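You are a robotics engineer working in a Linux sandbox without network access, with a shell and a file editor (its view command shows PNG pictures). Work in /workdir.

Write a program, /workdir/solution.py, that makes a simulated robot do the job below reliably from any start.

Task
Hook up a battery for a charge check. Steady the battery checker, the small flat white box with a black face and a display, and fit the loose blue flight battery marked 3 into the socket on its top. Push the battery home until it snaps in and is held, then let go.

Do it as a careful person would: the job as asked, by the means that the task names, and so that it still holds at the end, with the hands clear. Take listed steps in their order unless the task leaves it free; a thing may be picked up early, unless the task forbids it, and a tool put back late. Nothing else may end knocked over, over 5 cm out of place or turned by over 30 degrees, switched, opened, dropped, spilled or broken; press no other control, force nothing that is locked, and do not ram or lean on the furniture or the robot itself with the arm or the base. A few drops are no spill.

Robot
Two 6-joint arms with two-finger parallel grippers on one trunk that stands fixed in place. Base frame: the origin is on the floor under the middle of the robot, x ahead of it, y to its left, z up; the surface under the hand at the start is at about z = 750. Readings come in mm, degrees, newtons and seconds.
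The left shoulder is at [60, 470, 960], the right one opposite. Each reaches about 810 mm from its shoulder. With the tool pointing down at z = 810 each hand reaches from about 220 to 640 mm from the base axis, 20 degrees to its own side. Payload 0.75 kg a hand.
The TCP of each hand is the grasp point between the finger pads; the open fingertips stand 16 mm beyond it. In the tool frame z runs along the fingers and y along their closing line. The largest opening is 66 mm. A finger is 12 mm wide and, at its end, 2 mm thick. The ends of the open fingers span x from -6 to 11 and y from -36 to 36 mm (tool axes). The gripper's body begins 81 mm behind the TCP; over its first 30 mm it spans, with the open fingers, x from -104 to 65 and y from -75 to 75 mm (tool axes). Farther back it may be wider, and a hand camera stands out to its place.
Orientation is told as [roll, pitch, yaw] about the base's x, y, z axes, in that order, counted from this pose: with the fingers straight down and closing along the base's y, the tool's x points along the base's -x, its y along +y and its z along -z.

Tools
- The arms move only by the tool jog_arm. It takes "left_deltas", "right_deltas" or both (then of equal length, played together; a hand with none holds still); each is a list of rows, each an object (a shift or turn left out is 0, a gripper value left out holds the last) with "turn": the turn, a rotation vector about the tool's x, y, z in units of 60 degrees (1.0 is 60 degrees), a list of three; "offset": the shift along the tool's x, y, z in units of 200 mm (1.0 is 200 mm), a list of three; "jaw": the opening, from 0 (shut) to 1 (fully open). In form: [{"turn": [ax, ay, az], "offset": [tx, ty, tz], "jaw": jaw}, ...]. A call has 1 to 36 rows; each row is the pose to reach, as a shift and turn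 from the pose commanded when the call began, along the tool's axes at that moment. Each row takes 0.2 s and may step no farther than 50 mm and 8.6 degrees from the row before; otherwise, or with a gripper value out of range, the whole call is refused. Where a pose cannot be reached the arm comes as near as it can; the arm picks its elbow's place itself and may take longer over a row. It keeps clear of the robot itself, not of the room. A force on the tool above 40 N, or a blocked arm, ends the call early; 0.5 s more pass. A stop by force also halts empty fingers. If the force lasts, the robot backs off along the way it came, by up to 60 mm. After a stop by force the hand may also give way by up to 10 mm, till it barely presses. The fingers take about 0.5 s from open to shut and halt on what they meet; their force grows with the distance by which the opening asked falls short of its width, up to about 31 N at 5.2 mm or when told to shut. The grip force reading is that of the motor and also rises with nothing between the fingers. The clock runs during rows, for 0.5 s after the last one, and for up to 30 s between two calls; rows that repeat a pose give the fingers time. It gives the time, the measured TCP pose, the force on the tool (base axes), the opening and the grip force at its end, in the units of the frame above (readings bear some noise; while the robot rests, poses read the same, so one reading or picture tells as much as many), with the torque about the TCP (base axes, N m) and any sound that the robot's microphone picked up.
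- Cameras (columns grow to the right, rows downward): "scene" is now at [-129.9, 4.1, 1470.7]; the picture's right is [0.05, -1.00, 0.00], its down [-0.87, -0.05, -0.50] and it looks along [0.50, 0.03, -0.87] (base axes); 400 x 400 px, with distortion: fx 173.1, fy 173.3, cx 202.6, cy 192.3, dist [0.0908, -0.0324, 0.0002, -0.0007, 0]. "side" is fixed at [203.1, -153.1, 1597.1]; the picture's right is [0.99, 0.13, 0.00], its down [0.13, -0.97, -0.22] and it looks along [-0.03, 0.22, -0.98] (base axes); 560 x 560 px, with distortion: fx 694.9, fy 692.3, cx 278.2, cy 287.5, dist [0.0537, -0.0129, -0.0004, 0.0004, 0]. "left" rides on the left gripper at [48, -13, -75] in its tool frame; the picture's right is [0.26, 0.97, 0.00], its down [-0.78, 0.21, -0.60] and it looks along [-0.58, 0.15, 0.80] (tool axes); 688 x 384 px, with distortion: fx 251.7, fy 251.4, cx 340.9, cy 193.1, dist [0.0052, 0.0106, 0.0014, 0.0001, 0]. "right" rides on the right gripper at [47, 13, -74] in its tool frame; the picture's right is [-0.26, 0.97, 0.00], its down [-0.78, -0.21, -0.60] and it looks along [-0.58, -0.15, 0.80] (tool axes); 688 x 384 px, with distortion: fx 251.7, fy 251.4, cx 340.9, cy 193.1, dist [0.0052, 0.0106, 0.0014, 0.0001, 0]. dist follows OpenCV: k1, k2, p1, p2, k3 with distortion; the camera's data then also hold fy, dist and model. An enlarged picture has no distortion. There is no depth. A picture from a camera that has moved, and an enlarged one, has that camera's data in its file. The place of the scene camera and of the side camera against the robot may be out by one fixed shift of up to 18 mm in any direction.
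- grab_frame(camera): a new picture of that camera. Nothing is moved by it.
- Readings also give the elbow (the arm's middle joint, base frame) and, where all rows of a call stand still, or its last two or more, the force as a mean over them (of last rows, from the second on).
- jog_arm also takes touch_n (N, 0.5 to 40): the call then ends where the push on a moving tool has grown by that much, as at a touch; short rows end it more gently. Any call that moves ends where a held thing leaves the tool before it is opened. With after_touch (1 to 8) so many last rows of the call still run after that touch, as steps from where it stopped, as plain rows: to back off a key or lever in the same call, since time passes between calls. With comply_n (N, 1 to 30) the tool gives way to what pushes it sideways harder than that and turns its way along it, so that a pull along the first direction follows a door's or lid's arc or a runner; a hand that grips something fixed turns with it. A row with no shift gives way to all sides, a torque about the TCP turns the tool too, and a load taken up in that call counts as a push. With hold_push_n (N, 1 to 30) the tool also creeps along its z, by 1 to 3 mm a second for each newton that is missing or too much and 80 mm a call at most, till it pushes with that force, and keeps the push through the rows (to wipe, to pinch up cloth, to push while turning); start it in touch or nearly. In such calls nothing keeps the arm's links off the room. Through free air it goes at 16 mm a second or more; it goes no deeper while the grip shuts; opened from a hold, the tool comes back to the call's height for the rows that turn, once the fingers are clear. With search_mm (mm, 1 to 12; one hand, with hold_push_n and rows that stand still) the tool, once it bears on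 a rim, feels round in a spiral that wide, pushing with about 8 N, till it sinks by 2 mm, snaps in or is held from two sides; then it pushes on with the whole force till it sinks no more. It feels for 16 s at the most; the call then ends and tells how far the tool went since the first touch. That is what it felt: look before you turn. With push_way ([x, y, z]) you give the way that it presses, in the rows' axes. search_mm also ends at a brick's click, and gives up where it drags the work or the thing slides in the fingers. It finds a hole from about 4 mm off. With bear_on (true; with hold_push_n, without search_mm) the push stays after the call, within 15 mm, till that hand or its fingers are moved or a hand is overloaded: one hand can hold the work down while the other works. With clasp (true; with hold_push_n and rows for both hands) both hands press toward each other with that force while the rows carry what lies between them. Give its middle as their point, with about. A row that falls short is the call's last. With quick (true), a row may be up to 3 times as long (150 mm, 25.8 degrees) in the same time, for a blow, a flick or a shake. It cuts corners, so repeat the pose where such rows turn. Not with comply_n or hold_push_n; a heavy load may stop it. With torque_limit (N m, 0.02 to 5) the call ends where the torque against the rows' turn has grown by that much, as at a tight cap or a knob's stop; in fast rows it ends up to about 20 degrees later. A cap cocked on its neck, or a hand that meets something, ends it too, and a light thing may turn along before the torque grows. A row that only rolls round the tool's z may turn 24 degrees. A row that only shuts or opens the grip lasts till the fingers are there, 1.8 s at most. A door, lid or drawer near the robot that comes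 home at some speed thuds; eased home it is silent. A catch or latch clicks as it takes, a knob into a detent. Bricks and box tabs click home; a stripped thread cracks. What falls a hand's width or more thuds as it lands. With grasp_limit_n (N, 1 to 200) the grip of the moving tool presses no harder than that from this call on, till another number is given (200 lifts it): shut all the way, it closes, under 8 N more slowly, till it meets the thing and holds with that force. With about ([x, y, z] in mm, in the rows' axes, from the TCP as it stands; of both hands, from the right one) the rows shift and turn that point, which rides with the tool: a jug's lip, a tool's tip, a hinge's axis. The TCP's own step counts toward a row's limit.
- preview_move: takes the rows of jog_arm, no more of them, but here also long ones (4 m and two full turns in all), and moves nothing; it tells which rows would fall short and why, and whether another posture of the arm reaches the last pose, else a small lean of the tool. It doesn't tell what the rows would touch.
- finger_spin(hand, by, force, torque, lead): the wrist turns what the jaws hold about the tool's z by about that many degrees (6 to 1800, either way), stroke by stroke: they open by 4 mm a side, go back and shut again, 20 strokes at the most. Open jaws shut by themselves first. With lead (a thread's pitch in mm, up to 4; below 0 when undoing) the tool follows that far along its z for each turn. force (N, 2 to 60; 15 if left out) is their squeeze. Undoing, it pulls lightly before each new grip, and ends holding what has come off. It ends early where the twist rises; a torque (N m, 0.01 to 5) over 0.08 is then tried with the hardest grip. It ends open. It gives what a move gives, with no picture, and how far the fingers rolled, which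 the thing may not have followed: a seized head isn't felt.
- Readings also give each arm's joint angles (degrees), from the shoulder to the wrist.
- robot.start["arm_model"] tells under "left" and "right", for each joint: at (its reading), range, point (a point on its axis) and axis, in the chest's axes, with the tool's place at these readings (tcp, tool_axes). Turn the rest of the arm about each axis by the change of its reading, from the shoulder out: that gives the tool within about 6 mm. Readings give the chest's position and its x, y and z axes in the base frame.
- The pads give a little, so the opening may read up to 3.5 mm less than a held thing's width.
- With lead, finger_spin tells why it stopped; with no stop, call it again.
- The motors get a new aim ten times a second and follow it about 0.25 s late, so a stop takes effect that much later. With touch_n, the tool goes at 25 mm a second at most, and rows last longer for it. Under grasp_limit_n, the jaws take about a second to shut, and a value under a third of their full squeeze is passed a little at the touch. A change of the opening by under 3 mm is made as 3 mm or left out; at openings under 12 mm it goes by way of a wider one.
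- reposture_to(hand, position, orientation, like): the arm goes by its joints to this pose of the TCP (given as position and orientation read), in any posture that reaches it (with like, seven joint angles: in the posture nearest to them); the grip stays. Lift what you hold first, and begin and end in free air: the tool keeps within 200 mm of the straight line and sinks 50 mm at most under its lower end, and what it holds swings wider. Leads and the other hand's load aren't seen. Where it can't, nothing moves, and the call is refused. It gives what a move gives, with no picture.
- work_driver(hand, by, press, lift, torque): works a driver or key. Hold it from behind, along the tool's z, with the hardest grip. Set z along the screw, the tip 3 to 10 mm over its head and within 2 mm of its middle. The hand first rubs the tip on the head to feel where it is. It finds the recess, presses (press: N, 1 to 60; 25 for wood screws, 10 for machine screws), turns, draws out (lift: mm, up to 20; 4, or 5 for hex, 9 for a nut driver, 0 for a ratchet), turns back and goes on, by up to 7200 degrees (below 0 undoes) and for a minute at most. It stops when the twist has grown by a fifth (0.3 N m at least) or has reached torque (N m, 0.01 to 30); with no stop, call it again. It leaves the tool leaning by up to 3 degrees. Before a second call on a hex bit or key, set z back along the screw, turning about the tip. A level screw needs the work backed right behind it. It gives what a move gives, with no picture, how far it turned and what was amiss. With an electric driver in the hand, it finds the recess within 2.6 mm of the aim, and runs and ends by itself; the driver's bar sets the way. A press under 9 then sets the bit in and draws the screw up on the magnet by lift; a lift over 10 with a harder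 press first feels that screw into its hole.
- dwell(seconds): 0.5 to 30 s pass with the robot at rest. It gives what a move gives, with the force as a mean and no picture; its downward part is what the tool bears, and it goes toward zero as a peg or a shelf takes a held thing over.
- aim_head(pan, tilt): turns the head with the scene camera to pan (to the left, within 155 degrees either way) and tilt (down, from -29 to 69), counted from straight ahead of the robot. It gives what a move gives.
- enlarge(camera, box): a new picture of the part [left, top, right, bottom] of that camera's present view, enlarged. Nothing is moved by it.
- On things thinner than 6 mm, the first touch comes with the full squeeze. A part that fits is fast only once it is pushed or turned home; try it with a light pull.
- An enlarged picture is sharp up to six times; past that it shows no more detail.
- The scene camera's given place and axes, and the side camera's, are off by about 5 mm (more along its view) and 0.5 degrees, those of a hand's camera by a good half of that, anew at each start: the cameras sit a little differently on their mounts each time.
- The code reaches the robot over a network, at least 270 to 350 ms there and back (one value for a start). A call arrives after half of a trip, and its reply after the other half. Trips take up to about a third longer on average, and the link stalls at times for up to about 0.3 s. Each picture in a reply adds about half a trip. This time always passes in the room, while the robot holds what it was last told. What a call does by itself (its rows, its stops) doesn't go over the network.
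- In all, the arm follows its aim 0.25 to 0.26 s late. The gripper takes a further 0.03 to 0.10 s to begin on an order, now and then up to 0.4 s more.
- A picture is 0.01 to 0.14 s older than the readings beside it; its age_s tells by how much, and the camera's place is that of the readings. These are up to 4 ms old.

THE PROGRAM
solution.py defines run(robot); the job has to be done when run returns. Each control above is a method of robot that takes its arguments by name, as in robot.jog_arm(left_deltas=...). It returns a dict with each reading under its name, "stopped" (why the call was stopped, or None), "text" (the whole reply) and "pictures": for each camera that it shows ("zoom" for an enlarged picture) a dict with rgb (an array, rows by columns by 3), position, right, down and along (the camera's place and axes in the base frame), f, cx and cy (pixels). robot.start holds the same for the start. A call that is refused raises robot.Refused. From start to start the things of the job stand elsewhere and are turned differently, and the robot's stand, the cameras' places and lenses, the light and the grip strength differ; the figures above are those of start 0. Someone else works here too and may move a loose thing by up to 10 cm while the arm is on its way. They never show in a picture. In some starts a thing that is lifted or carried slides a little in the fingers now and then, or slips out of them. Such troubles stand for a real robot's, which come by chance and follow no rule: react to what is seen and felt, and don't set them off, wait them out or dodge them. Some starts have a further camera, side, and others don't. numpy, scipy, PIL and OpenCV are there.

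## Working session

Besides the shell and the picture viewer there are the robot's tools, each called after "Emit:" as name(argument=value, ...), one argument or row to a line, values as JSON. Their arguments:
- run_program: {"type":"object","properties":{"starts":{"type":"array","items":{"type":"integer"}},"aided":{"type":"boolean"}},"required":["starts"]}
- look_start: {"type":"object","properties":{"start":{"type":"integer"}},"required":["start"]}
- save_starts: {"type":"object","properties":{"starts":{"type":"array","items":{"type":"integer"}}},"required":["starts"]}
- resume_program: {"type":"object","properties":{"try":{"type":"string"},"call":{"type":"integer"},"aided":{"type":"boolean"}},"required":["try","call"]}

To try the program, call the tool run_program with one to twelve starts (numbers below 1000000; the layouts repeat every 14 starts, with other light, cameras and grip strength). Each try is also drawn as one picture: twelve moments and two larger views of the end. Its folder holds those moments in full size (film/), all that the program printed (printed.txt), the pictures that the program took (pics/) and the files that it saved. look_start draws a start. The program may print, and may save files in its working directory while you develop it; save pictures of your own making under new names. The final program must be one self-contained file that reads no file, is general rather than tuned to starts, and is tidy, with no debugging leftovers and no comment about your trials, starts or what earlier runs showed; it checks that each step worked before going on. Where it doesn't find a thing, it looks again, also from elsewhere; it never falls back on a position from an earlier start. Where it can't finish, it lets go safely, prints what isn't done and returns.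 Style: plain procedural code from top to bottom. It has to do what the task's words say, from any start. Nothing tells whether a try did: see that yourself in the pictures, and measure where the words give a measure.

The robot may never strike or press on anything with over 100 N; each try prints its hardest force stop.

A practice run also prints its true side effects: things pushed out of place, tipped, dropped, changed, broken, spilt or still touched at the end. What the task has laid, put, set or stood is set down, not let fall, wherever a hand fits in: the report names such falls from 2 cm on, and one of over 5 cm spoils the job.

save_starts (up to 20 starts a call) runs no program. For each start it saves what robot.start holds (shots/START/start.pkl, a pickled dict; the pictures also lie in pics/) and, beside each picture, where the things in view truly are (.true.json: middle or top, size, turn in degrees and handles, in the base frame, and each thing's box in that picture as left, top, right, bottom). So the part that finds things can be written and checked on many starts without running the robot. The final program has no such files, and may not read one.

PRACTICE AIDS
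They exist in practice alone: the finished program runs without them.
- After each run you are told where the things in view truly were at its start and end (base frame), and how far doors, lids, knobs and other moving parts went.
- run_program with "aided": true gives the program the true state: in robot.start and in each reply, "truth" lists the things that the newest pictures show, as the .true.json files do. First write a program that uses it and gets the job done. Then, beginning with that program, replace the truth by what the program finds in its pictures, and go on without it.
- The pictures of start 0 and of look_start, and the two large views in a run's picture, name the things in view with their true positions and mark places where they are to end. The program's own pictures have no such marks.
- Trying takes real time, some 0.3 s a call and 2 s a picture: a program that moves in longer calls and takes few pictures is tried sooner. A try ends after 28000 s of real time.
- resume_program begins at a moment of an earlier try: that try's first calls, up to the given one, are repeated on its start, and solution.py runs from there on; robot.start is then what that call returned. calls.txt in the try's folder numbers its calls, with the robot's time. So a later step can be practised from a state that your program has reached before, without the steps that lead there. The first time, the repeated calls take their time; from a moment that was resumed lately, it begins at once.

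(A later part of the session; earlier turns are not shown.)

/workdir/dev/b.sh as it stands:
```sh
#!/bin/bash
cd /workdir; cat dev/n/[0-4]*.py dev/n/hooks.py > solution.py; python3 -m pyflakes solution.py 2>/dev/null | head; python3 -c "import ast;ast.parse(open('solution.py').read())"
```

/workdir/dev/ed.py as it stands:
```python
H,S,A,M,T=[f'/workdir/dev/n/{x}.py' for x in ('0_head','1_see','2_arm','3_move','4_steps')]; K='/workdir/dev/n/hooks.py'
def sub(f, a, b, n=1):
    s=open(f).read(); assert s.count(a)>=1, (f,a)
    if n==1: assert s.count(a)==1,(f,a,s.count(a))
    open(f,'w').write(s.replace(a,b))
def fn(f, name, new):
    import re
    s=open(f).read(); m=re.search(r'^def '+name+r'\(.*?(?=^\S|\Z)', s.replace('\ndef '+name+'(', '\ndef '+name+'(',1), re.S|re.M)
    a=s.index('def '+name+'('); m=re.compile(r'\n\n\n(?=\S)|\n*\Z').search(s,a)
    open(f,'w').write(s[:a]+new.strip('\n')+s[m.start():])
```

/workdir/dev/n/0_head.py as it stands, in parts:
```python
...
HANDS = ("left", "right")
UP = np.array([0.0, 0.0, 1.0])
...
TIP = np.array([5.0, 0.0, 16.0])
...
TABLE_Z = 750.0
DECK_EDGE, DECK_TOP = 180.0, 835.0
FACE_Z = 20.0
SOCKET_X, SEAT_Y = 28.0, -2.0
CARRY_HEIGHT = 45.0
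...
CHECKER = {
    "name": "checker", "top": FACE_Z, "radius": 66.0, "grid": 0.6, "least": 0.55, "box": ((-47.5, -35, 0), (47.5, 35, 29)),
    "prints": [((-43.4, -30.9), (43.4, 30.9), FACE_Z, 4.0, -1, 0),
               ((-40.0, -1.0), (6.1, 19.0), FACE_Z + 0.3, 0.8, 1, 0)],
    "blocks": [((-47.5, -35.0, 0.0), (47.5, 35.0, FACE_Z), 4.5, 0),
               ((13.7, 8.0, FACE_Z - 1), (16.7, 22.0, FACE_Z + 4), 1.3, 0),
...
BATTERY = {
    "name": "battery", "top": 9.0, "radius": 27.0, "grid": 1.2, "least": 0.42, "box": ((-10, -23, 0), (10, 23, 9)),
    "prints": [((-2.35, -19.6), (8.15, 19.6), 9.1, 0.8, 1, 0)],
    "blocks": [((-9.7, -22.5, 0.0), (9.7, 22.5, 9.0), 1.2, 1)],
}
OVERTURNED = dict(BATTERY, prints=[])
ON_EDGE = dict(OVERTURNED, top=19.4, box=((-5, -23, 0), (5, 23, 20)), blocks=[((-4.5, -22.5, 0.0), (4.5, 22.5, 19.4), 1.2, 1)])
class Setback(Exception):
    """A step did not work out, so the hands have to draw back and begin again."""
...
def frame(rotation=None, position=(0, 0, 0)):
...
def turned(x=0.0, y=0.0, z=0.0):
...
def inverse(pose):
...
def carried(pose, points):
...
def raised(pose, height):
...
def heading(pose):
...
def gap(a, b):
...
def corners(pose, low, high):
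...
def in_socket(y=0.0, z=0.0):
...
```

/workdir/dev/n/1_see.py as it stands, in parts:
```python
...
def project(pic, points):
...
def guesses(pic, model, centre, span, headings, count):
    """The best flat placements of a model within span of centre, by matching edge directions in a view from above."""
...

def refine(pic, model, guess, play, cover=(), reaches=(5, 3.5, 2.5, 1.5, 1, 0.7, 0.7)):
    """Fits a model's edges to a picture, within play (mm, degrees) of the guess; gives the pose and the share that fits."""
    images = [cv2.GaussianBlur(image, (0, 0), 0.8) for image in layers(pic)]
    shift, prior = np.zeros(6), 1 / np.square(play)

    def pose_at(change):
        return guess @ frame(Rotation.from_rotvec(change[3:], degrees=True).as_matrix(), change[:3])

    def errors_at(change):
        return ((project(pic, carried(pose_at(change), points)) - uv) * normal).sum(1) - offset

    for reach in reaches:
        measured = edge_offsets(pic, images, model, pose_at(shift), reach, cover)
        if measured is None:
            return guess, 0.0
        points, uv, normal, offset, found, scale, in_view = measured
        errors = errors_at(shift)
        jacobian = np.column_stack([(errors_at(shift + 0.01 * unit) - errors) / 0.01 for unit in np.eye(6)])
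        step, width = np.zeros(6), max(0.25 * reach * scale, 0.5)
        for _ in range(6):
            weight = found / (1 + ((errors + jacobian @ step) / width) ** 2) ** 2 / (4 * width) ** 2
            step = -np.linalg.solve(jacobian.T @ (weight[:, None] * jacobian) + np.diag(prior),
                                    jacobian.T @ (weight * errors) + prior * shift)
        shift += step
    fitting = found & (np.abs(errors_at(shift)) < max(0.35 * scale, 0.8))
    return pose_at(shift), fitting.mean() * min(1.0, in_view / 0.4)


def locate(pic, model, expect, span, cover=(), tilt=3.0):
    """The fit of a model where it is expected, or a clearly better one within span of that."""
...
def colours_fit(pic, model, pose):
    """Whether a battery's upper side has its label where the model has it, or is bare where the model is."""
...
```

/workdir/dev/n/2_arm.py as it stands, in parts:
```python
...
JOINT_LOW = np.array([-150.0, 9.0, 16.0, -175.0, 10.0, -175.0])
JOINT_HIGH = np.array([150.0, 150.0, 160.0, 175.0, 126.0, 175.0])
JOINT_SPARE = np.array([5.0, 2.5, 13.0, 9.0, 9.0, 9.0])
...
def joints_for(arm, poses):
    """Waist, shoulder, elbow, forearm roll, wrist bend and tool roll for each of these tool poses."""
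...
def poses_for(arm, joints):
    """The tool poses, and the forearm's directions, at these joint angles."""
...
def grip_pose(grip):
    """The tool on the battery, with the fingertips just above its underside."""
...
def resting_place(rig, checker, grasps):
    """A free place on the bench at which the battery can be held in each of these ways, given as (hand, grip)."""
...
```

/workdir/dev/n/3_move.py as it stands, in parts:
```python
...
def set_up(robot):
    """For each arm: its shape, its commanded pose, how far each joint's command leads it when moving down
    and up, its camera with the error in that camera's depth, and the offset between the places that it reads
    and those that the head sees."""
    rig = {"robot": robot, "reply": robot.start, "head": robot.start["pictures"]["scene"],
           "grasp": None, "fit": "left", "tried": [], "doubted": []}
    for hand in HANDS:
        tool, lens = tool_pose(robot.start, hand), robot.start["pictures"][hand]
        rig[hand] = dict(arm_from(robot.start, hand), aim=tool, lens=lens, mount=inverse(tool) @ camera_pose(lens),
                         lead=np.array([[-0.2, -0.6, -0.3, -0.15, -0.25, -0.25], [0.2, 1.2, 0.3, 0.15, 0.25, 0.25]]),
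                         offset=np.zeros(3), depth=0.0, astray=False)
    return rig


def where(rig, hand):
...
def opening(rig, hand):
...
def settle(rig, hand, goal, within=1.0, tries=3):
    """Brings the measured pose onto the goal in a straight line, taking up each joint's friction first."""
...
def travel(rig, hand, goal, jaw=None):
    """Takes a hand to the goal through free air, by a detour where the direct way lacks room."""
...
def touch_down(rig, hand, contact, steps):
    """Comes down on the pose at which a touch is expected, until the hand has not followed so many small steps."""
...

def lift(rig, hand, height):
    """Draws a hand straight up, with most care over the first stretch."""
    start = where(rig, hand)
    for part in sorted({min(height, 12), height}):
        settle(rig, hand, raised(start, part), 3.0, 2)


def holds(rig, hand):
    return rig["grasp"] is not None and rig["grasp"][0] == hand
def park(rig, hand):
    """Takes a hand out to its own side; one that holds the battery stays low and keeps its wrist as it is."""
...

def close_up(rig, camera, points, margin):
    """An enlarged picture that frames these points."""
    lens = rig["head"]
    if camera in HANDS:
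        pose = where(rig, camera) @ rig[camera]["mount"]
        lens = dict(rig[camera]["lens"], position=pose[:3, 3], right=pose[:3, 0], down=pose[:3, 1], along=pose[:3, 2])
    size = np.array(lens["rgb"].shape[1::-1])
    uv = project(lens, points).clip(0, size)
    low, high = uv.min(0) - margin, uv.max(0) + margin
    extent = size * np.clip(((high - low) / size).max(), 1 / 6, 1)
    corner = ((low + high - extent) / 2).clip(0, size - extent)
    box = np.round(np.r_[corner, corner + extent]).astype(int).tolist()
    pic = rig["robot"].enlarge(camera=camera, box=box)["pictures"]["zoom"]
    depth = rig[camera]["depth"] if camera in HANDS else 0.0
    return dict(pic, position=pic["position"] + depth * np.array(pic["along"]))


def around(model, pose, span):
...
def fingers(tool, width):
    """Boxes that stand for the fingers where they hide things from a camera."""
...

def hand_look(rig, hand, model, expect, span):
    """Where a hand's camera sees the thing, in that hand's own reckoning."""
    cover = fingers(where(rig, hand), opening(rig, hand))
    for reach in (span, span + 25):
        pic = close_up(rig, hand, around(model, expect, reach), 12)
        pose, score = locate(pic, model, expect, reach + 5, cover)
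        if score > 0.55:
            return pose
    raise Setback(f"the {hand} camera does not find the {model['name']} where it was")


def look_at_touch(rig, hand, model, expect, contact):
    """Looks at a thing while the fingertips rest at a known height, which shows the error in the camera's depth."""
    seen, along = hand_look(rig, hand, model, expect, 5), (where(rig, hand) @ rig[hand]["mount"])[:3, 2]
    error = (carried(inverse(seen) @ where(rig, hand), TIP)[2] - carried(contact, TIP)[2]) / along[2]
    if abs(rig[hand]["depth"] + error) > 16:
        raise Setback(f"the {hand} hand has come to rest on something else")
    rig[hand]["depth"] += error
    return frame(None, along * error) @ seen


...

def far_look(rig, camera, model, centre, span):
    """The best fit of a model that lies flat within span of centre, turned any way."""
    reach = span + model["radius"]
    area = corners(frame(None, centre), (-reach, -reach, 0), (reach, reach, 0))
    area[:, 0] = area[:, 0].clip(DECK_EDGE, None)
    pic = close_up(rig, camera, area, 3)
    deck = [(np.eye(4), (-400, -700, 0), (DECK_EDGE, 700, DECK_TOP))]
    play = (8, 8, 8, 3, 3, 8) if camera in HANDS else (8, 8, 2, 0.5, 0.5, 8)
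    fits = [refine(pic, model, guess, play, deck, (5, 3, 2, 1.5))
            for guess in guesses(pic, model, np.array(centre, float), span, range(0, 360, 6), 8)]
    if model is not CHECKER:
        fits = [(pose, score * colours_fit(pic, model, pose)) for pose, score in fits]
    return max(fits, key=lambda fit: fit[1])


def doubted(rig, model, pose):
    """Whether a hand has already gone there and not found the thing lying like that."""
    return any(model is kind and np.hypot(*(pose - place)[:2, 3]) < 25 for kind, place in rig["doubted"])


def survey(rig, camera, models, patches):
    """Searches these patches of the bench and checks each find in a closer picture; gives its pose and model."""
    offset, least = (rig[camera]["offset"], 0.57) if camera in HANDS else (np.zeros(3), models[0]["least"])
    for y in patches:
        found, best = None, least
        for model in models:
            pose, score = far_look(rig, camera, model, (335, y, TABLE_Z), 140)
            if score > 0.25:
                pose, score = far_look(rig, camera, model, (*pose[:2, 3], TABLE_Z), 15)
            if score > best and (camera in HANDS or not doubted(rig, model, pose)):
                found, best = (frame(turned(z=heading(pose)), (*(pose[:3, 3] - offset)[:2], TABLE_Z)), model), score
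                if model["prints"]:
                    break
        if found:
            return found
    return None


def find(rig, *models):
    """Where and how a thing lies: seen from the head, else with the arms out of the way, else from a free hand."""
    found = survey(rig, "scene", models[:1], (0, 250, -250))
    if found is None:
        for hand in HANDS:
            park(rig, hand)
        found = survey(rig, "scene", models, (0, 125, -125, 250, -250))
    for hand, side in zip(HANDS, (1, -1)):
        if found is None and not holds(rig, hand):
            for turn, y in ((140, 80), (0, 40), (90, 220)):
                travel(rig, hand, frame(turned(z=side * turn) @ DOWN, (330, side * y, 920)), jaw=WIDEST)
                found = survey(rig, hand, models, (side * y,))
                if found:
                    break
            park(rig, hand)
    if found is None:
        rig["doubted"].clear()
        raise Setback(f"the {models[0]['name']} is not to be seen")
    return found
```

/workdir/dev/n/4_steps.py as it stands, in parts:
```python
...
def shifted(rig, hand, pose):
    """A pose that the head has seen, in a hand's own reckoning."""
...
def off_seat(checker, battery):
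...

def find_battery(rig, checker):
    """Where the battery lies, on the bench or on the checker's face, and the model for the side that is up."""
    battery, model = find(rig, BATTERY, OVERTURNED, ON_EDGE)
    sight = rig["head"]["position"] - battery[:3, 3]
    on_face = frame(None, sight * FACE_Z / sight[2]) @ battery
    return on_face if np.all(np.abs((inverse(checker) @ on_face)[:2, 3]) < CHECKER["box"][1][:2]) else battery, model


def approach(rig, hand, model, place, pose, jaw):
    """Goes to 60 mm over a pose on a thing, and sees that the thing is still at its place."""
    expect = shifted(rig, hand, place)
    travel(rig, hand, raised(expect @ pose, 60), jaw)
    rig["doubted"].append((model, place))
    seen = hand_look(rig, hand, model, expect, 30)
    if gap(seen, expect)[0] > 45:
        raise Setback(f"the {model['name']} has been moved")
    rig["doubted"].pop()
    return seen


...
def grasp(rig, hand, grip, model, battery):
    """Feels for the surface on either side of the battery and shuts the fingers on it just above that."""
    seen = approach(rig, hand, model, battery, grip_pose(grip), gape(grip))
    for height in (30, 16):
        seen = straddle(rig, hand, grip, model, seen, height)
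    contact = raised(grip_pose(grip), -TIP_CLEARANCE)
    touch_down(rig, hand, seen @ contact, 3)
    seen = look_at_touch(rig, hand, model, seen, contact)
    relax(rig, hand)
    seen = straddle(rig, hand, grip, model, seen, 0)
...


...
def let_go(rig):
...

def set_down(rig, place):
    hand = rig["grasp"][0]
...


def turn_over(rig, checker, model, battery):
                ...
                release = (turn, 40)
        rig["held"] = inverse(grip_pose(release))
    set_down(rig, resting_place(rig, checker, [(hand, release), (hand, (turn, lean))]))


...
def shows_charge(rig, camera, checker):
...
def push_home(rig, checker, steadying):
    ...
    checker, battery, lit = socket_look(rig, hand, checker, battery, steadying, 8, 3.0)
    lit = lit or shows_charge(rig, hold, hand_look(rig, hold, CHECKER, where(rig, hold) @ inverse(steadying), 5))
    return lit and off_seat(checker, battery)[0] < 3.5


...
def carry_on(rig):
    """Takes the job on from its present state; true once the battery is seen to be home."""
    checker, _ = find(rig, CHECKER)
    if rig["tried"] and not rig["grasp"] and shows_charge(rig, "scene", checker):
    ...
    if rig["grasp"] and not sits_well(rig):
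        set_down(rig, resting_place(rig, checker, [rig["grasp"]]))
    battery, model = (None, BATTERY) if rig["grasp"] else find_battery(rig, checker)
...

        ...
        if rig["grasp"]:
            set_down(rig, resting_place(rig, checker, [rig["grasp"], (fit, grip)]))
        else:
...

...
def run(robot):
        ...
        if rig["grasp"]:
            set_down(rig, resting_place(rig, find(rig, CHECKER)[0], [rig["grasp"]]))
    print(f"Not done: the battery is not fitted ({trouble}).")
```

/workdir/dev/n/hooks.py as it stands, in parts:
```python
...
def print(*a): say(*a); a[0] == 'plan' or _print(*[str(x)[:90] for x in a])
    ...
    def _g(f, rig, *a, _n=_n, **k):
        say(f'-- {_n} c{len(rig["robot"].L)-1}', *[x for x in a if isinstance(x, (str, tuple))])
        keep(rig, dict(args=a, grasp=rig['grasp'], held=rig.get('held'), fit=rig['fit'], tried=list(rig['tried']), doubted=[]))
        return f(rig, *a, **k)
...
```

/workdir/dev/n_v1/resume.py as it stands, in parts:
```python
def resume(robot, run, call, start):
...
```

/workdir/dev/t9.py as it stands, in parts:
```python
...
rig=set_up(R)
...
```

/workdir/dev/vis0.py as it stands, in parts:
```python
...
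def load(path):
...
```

```bash
cd /workdir; cat > dev/p2.py <<'E'
import re,glob,sys,numpy as np
for d in sorted(sum([glob.glob(f'runs/{p}*') for p in sys.argv[1:]],[])):
    try: L=open(d+'/trace.txt').read().split('\n')
    except: continue
    i=0
    while i<len(L):
        if L[i].startswith('-- push_home'):
            j=i+1; rows=[]; snap=False; after=None; lg=False
            while j<len(L) and not L[j].startswith('--'):
                l=L[j]
                if 'snap' in l: snap=True
                if l.startswith('letgo'): lg=True
                m=re.search(r'rel \[(.*?)\] \[(.*?)\] tip \[(.*?)\] F \[(.*?)\]',l)
                if m:
                    v=[np.array(x.split(),float) for x in m.groups()]
                    if lg: after=after or v+['LIT' in l]
                    else: rows.append(v)
                j+=1
            if rows:
                r=rows[-1]; f=lambda a:' '.join('%.1f'%x for x in a)
                print(d[5:].replace('_start',':'),'SNAP' if snap else '----',len(rows),'rel',f(r[0]),'|',f(r[1]),'| tip-b',f(r[2]-r[0]),'| Fz',f([x[3][2] for x in rows[-2:]]),'| after',f(after[0]) if after else '', 'LIT' if after and after[4] else '')
            i=j
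        else: i+=1
E
python3 dev/p2.py 019 02
```

```text
019:2 SNAP 4 rel -0.1 -1.6 1.3 | 1.4 -0.2 -1.2 | tip-b 5.3 -3.6 3.9 | Fz 15.4 17.8 | after 0.0 -1.8 1.7 
019:3 SNAP 4 rel 0.1 -2.4 0.4 | -0.2 0.5 -0.1 | tip-b 0.6 -2.5 5.7 | Fz 11.7 16.1 | after 0.0 -2.3 1.8 
020:0 SNAP 5 rel -0.8 -1.5 0.9 | -0.1 0.3 0.4 | tip-b -0.3 0.6 4.3 | Fz 12.6 19.5 | after -0.1 -1.3 1.8 LIT
020:10 SNAP 7 rel -0.3 -1.0 -0.4 | 2.4 -0.1 -3.6 | tip-b 1.6 0.8 6.6 | Fz 19.3 20.0 | after -0.0 -2.2 -0.1 LIT
020:7 SNAP 7 rel 0.0 -3.4 -0.3 | 1.6 0.8 -3.0 | tip-b 1.6 2.1 3.1 | Fz 10.0 14.9 | after 0.1 -2.6 -0.8 
020:7 SNAP 5 rel -0.6 -0.9 1.9 | 0.8 0.3 -1.1 | tip-b 1.3 -5.1 4.0 | Fz 10.0 12.3 | after -0.1 -1.9 1.6 LIT
020:8 SNAP 6 rel -0.3 -3.2 2.1 | -1.0 0.4 1.4 | tip-b 1.3 -3.1 0.5 | Fz 6.0 8.8 | after -0.1 -2.4 1.6 
023:7 SNAP 7 rel 0.1 -3.4 -0.2 | 0.4 0.1 -0.9 | tip-b 1.5 2.4 3.1 | Fz 7.1 12.4 | after 0.1 -2.7 -0.3 LIT
024:11 SNAP 4 rel 0.1 -1.8 0.4 | 0.3 0.3 -0.4 | tip-b 0.1 -1.9 4.0 | Fz 10.7 15.9 | after 0.1 -1.8 1.5 LIT
024:12 SNAP 4 rel -0.2 -1.4 0.9 | 0.7 0.4 -1.1 | tip-b 1.5 -0.9 3.5 | Fz 11.8 12.0 | after -0.1 -1.8 1.3 LIT
024:13 SNAP 4 rel -0.7 -1.8 1.0 | 0.2 0.3 0.2 | tip-b 0.0 -4.1 5.0 | Fz 11.9 18.4 | after -0.0 -1.8 1.1 LIT
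024:15 SNAP 4 rel 0.2 -1.8 0.6 | 0.3 0.1 -0.1 | tip-b -1.0 -1.3 6.8 | Fz 12.7 16.5 | after 0.1 -1.7 1.8 LIT
024:19 SNAP 3 rel -1.0 -2.9 -1.2 | 0.5 0.3 0.9 | tip-b 0.2 -2.2 2.4 | Fz 10.7 17.8 | after 0.0 -2.5 -0.1 LIT
024:20 ---- 3 rel -0.0 -1.9 0.4 | -0.0 -0.1 0.4 | tip-b 0.9 -1.8 3.7 | Fz 9.6 13.6 | after -0.1 -1.5 1.1 LIT
024:23 SNAP 8 rel -0.2 -3.0 0.8 | -0.6 0.2 0.3 | tip-b 1.2 0.7 1.8 | Fz 10.4 12.7 | after -0.0 -1.8 0.7 LIT
024:28 SNAP 3 rel -0.4 -2.1 0.7 | 0.3 0.3 -0.4 | tip-b -3.2 -3.0 5.7 | Fz 7.6 10.7 | after -0.0 -1.9 0.9 LIT
025:0 SNAP 4 rel -0.1 -2.4 1.0 | 0.3 0.5 -0.3 | tip-b 1.3 0.8 5.4 | Fz 10.1 14.5 | after 0.3 -2.9 2.9 LIT
026:13 ---- 3 rel -0.6 -2.8 1.0 | 0.2 0.1 -0.3 | tip-b -0.2 -0.9 4.1 | Fz 6.8 12.1 | after -0.0 -1.6 1.4 LIT
026:15 SNAP 6 rel 0.0 -0.1 0.7 | 0.3 -0.2 0.6 | tip-b -1.2 -6.1 1.4 | Fz 14.1 18.2 | after 0.3 -1.9 0.5 LIT
026:20 SNAP 4 rel -0.0 -1.9 0.4 | -0.4 -0.2 0.0 | tip-b 0.7 -2.3 3.6 | Fz 10.6 14.0 | after -0.1 -1.1 1.4 LIT
027:12 ---- 4 rel -0.5 -1.0 1.1 | 0.5 0.2 -1.5 | tip-b 1.6 -1.7 4.1 | Fz 10.2 12.0 | after -0.0 -1.8 1.4 LIT
028:31 ---- 4 rel -0.5 -2.5 4.0 | -0.6 0.9 1.1 | tip-b 3.9 -6.2 3.2 | Fz 18.4 23.6 | after  
028:31 ---- 8 rel -0.4 -1.7 2.8 | -0.5 0.8 2.0 | tip-b 3.6 -6.0 4.7 | Fz 21.0 26.4 | after 0.3 -2.5 0.7 
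028:31 SNAP 7 rel -0.2 -2.8 1.2 | -0.3 0.1 -1.2 | tip-b 3.0 -9.0 -0.5 | Fz 10.6 11.8 | after -0.1 -2.7 1.9 
028:32 SNAP 6 rel 0.0 -2.5 0.2 | -0.1 0.1 -0.4 | tip-b -0.8 -0.2 5.3 | Fz 7.0 9.7 | after -0.1 -1.6 1.6 LIT
028:34 ---- 9 rel -0.1 -1.5 2.3 | 0.4 -0.3 -1.2 | tip-b -2.1 0.6 0.4 | Fz 21.4 25.0 | after -0.4 -1.9 -0.5 
028:34 SNAP 3 rel 0.1 -2.2 -0.2 | -0.1 -0.3 -0.2 | tip-b -2.0 -4.6 1.6 | Fz 9.2 13.8 | after 0.2 -2.2 0.5 LIT
```

```bash
cd /workdir; cp -r dev/n dev/n_v2; cat > /tmp/e.py <<'E'
exec(open('/workdir/dev/ed.py').read())
sub(S,'''def refine(pic, model, guess, play, cover=(), reaches=(5, 3.5, 2.5, 1.5, 1, 0.7, 0.7)):
    """Fits a model's edges to a picture, within play (mm, degrees) of the guess; gives the pose and the share that fits."""''',
'''def refine(pic, model, guess, play, cover=(), reaches=(5, 3.5, 2.5, 1.5, 1, 0.7, 0.7), needed=0.4):
    """Fits a model's edges to a picture, within play (mm, degrees) of the guess. Gives the pose and the share
    of the edges that fit, which is marked down where less than the needed part of them is in view."""''')
sub(S,'min(1.0, in_view / 0.4)','min(1.0, in_view / needed)')

sub(M,'''"head": robot.start["pictures"]["scene"],
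           "grasp": None, "fit": "left", "tried": [], "doubted": []}''','''"scene": {"lens": robot.start["pictures"]["scene"], "offset": np.zeros(3), "rise": 0.0},
           "grasp": None, "fit": "left", "laid": False, "tried": [], "missed": []}''')
fn(M,'lift','''
def lift(rig, hand, height):
    """Draws a hand up as straight as its joints allow, with most care over the first stretch."""
    start, spare = where(rig, hand), 0.1 * JOINT_SPARE
    for part in sorted({min(height, 12), height}):
        joints = joints_for(rig[hand], raised(start, part)).clip(JOINT_LOW + spare, JOINT_HIGH - spare)
        settle(rig, hand, poses_for(rig[hand], joints)[0][0], 3.0, 2)
''')
fn(M,'close_up','''
def lens_of(rig, camera):
    """A camera's data at its present place."""
    if camera not in HANDS:
        return rig[camera]["lens"]
    pose = where(rig, camera) @ rig[camera]["mount"]
    return dict(rig[camera]["lens"], position=pose[:3, 3], right=pose[:3, 0], down=pose[:3, 1], along=pose[:3, 2])


def close_up(rig, camera, points, margin):
    """An enlarged picture that frames these points, with the known error taken out of the camera's place."""
    lens = lens_of(rig, camera)
    size = np.array(lens["rgb"].shape[1::-1])
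    uv = project(lens, points).clip(0, size)
    low, high = uv.min(0) - margin, uv.max(0) + margin
    extent = size * np.clip(((high - low) / size).max(), 1 / 6, 1)
    corner = ((low + high - extent) / 2).clip(0, size - extent)
    box = np.round(np.r_[corner, corner + extent]).astype(int).tolist()
    pic = rig["robot"].enlarge(camera=camera, box=box)["pictures"]["zoom"]
    shift = rig[camera]["depth"] * np.array(pic["along"]) if camera in HANDS else rig[camera]["rise"] * UP
    return dict(pic, position=pic["position"] + shift)
''')
fn(M,'hand_look','''
def hand_look(rig, hand, model, expect, span):
    """Where a hand's camera sees the thing, in that hand's own reckoning."""
    cover = fingers(where(rig, hand), opening(rig, hand))
    for reach in (span, span + 15):
        pic = close_up(rig, hand, around(model, expect, reach), 12)
        pose, score = locate(pic, model, expect, reach + 5, cover)
        if score > 0.55 and gap(pose, expect)[0] < span + 18:
            return pose
    raise Setback(f"the {hand} camera does not find the {model['name']} where it was")
''')
fn(M,'look_at_touch','''
def look_at_touch(rig, hand, model, expect, contact, propped=False):
    """Looks at a thing while the fingertips rest at a known height on it, which shows the error in the camera's
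    depth. Beside a thing that may be propped up, they can truly be lower than that."""
    seen, along = hand_look(rig, hand, model, expect, 5), lens_of(rig, hand)["along"]
    error = (carried(inverse(seen) @ where(rig, hand), TIP)[2] - carried(contact, TIP)[2]) / along[2]
    error = min(error, 0.0) if propped else error
    if abs(rig[hand]["depth"] + error) > 16:
        raise Setback(f"the {hand} hand has come to rest on something else")
    rig[hand]["depth"] += error
    return frame(None, along * error) @ seen
''')
fn(M,'far_look','''
def far_look(rig, camera, model, centre, span):
    """The best fit of a model that lies flat within span of centre, turned any way."""
    reach = span + model["radius"]
    area = corners(frame(None, centre), (-reach, -reach, 0), (reach, reach, 0))
    area[:, 0] = area[:, 0].clip(DECK_EDGE, None)
    pic = close_up(rig, camera, area, 3)
    cover = [(np.eye(4), (-400, -700, 0), (DECK_EDGE, 700, DECK_TOP))]
    heights, play = (0,), model["play"]
    if camera in HANDS:
        cover += fingers(where(rig, camera), opening(rig, camera))
        heights, play = (0, -15, 15), (8, 8, 8, 3, 3, 8)
    fits = [refine(pic, model, guess, play, cover, (5, 3, 2, 1.5, 1.5), 0.75) for height in heights
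            for guess in guesses(pic, model, centre + height * UP, span, range(0, 360, 6), 8)]
    if model is not CHECKER:
        fits = [(pose, score * colours_fit(pic, model, pose)) for pose, score in fits]
    return max(fits, key=lambda fit: fit[1])
''')
fn(M,'doubted','''
def misses(rig, model, pose):
    """How often a hand has gone there and not found the thing lying like that."""
    return sum(model is kind and np.hypot(*(pose - place)[:2, 3]) < 25 for kind, place in rig["missed"])


def along_sight(eye, pose, height):
    """The flat pose at this height that the eye sees in the same direction."""
    sight = eye - pose[:3, 3]
    return frame(turned(z=heading(pose)), pose[:3, 3] + sight * (height - pose[2, 3]) / sight[2])
''')
fn(M,'survey','''
def survey(rig, camera, models, patches):
    """Searches these patches of the bench and checks each find in a closer picture; gives its pose and model,
    and the place from which it was seen."""
    offset, eye = rig[camera]["offset"], np.array(lens_of(rig, camera)["position"])
    for y in patches:
        found, best = None, 0.57 if camera in HANDS else models[0]["least"]
        for model in models:
            pose, score = far_look(rig, camera, model, (335, y, TABLE_Z), 140)
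            if score > 0.25:
                pose, score = far_look(rig, camera, model, (*pose[:2, 3], TABLE_Z), 25)
            if score > best and model is CHECKER and camera not in HANDS:
                rig[camera]["rise"] += TABLE_Z - pose[2, 3]
                pose[2, 3] = TABLE_Z
            pose = along_sight(eye - offset, frame(None, -offset) @ pose, TABLE_Z)
            if score > best and (camera in HANDS or misses(rig, model, pose) < 2):
                found, best = (pose, model, eye - offset), score
                if model["prints"]:
                    break
        if found:
            return found
    return None
''')
sub(M,'rig["doubted"].clear()','rig["missed"].clear()')
sub(H,'''"grid": 0.6, "least": 0.55, "box": ((-47.5, -35, 0), (47.5, 35, 29)),
''','''"grid": 0.6, "least": 0.5,
    "box": ((-47.5, -35, 0), (47.5, 35, 29)), "play": (20, 20, 20, 1, 1, 8),
''')
sub(H,'''"grid": 1.2, "least": 0.42, "box": ((-10, -23, 0), (10, 23, 9)),
''','''"grid": 1.2, "least": 0.42,
    "box": ((-10, -23, 0), (10, 23, 9)), "play": (8, 8, 2, 0.5, 0.5, 8),
''')
fn(T,'find_battery','''
def find_battery(rig, checker):
    """Where the battery lies, on the bench or on the checker's face, and the model for the side that is up."""
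    if rig["laid"]:
        rig["laid"] = False
        return checker @ in_socket(SEAT_Y), BATTERY
    battery, model, eye = find(rig, BATTERY, OVERTURNED, ON_EDGE)
    on_face = along_sight(eye, battery, TABLE_Z + FACE_Z)
    return on_face if np.all(np.abs((inverse(checker) @ on_face)[:2, 3]) < CHECKER["box"][1][:2]) else battery, model
''')
fn(T,'approach','''
def approach(rig, hand, model, place, pose, jaw):
    """Goes to 60 mm over a pose on a thing, and sees that the thing is still at its place."""
    expect, span = shifted(rig, hand, place), 45 if misses(rig, model, place) else 25
    travel(rig, hand, raised(expect @ pose, 60), jaw)
    rig["missed"].append((model, place))
    seen = hand_look(rig, hand, model, expect, span)
    rig["missed"].pop()
    return seen
''')
sub(T,'seen = look_at_touch(rig, hand, model, seen, contact)','seen = look_at_touch(rig, hand, model, seen, contact, battery[2, 3] > TABLE_Z + FACE_Z / 2)')
sub(T,'rig["doubted"]','rig["missed"]',0)
fn(T,'set_down','''
def set_down(rig, hand, grip, place):
    goal = shifted(rig, hand, place) @ grip_pose(grip)
    travel(rig, hand, raised(goal, CARRY_HEIGHT))
    settle(rig, hand, raised(goal, 25), 2, 2)
    touch_down(rig, hand, raised(goal, 8), 3)
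    let_go(rig)
    park(rig, hand)
'''.replace('def set_down(rig, hand, grip, place):\n    goal = shifted(rig, hand, place) @ grip_pose(grip)','''def set_down(rig, *grasps):
    """Lays the battery on the bench with the first of these grasps, at a place where the others are possible too."""
    hand, grip = grasps[0]
    goal = shifted(rig, hand, resting_place(rig, rig["checker"], grasps)) @ grip_pose(grip)'''))
sub(T,'''        rig["held"] = inverse(grip_pose(release))
    set_down(rig, resting_place(rig, checker, [(hand, release), (hand, (turn, lean))]))''','''    set_down(rig, (hand, release), (hand, (turn, lean)))''')
sub(T,'set_down(rig, resting_place(rig, checker, [rig["grasp"]]))','set_down(rig, rig["grasp"])')
sub(T,'set_down(rig, resting_place(rig, checker, [rig["grasp"], (fit, grip)]))','set_down(rig, rig["grasp"], (fit, grip))')
sub(T,'set_down(rig, resting_place(rig, find(rig, CHECKER)[0], [rig["grasp"]]))','set_down(rig, rig["grasp"])')
sub(T,'checker, _ = find(rig, CHECKER)','checker = rig["checker"] = find(rig, CHECKER)[0]')
sub(T,'''    lit = lit or shows_charge(rig, hold, hand_look(rig, hold, CHECKER, where(rig, hold) @ inverse(steadying), 5))
''','''    rig["laid"] = np.all(np.less(off_seat(checker, battery), (6, 15)))
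    lit = lit or shows_charge(rig, hold, hand_look(rig, hold, CHECKER, where(rig, hold) @ inverse(steadying), 5))
''')
sub(K,"doubted=[]","missed=[], checker=rig.get('checker')")
E
python3 /tmp/e.py; dev/b.sh; cat dev/n/resume.py dev/n/x8.py; grep -n '"head"\|doubted' dev/n/[0-4]*.py dev/t9.py
cat > dev/h4.py <<'E'
import json,glob,pickle,sys,os,numpy as np,cv2
exec(''.join(open(f).read() for f in sorted(glob.glob('dev/n/[0-4]*.py'))))
np.set_printoptions(precision=1,suppress=True,linewidth=200)
seen=set()
def P(n): return dict(n[0],rgb=cv2.imdecode(n[0]['rgb'],1))
for d in sorted(glob.glob('runs/0[12]*')):
    s=int(d.split('start')[1])
    if s in seen or not os.path.exists(d+'/notes.pkl'): continue
    N=pickle.load(open(d+'/notes.pkl','rb'))
    if len(N)<2 or 'scene' not in N[1][2] or ' c2 ' not in N[1][2]: continue
    seen.add(s); out=[]; rise=0
    for n in N[:8]:
        if 'scene' not in n[2]: break
        k,v=list(n[1].items())[0]; pic=P(n); pic['position']=pic['position']+(rise*UP if k=='B' else 0)
        close_up=lambda *a: pic
        pose,score=far_look(None,'scene',CHECKER if k=='C' else BATTERY,np.array(v[2],float),v[3] if v[3]>20 else 25)
        if k=='C' and score>.5: rise=TABLE_Z-pose[2,3]
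        out.append(f"{k}{v[1]:.2f}>{score:.2f}")
    print(s,*out)
N=pickle.load(open('runs/028_start36/notes.pkl','rb'))
for i in range(11,20):
    n=N[i]; k,v=list(n[1].items())[0]; pic=P(n); close_up=lambda *a: pic
    pose,score=far_look({'reply':n[3]},n[2].split()[3],CHECKER,np.array(v[2],float),v[3] if v[3]>20 else 25); print(n[2],round(score,2),pose[:3,3],round(heading(pose)))
E
python3 dev/h4.py
```

```text
def resume(robot, run, call, start):
    st = pickle.load(open(f'/workdir/runs/{run}/log.pkl', 'rb'))
    n, arms, more = pickle.load(open(f'/workdir/runs/{run}/state{call}.pkl', 'rb'))
    blank = lambda p, s: dict(p, rgb=np.zeros(s + (3,), np.uint8))
    pics = st[0][2]['pictures']
    rig = {'robot': robot, 'reply': [r for _, _, r in st[:call + 1] if 'left_position' in r][-1], 'head': blank(pics['scene'], (400, 400))}
    for h in HANDS: rig[h] = dict(arms[h], lens=blank(pics[h], (384, 688)))
    rig.update({k: v for k, v in more.items() if k != 'args'}); rig.setdefault('fit', 'left')
    return rig, more['args']
_set_up = set_up
def set_up(robot):
    rig, args = resume(robot, RUN, CALL, 0)
    rig.setdefault('tried', []); rig['doubted'] = []
    for h in HANDS: rig[h].setdefault('depth', 0.0); rig[h].setdefault('astray', True)
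    rig['grasp'] = None
    return rig
9 C0.44>0.44 C0.64>0.84 C0.64>0.88 B0.00>0.26 B0.64>0.70 B0.58>0.88
0 C0.88>0.93 C0.94>0.93 B0.63>0.65 B0.65>0.67
1 C0.93>0.94 C0.93>0.94 B0.00>0.00 B0.82>0.92 B0.80>0.91
2 C0.86>0.95 C0.67>0.77 B0.54>0.64 B0.52>0.65 B0.00>0.17 B0.00>0.00 B0.58>0.67 B0.52>0.64
3 C0.94>0.89 C0.92>0.88 B0.54>0.56 B0.61>0.78
4 C0.98>0.97 C0.99>0.99 B0.00>0.19 B0.58>0.55 B0.68>0.66
10 C0.75>0.79 C0.71>0.89 B0.24>0.26 B0.65>0.67 B0.73>0.87
7 C0.88>0.87 C0.90>0.88 B0.75>0.76 B0.87>0.89
8 C0.88>0.93 C0.92>0.93 B0.57>0.62 B0.60>0.65
11 C0.91>0.94 C0.91>0.89 B0.64>0.65 B0.61>0.62
12 C0.93>0.93 C0.95>0.94 B0.20>0.20 B0.69>0.69 B0.72>0.73
13 C0.92>0.98 C0.93>0.96 B0.68>0.75 B0.70>0.80
15 C0.93>0.93 C0.92>0.91 B0.18>0.00 B0.76>0.85 B0.89>0.97
19 C0.93>0.87 C0.85>0.87 B0.61>0.63 B0.68>0.76
20 C0.92>0.92 C0.92>0.92 B0.71>0.68 B0.76>0.76
23 C0.69>0.93 C0.72>0.89 B0.51>0.62 B0.54>0.76
28 C0.76>0.98 C0.63>0.96 B0.66>0.80 B0.68>0.87
31 C0.69>0.90 C0.67>0.94 B0.60>0.68 B0.66>0.79
32 C0.71>0.98 C0.55>0.99 B0.33>0.51 B0.34>0.29 B0.63>0.77 B0.69>0.78
34 C0.92>0.91 C0.91>0.91 B0.56>0.55 B0.49>0.50
36 C0.64>0.84 C0.51>0.92 C0.16>0.16 C0.17>0.17 C0.64>0.84 C0.52>0.92 C0.16>0.16 C0.63>0.84
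11 c16 t33 left C0.33 0.49 [265.2 -61.2 761.5] 47
12 c17 t33 left C0.40 0.83 [252.  -75.2 761.6] 47
13 c20 t46 left C0.25 0.26 [472.7   1.5 763.2] -111
14 c21 t46 left C0.22 0.18 [472.5   2.5 764. ] -113
15 c23 t54 left C0.24 0.24 [241.8 358.9 767. ] 85
16 c27 t70 right C0.51 0.5 [258.4 -53.9 748.7] 52
17 c28 t70 right C0.50 0.5 [262.5 -54.3 754.1] -128
18 c31 t84 right C0.65 0.36 [261.5 -53.4 737.3] -129
19 c32 t84 right C0.68 0.38 [261.7 -53.1 737.4] -128
```

```bash
cd /workdir; python3 - <<'E'
exec(open('/workdir/dev/ed.py').read())
sub('dev/n/resume.py',"'head': blank(pics['scene'], (400, 400))","'laid': False, 'scene': dict(lens=blank(pics['scene'], (400, 400)), offset=np.zeros(3), rise=0.0)")
sub('dev/n/x8.py',"rig['doubted']","rig['missed']")
E
dev/b.sh
```

```text
(no output)
```

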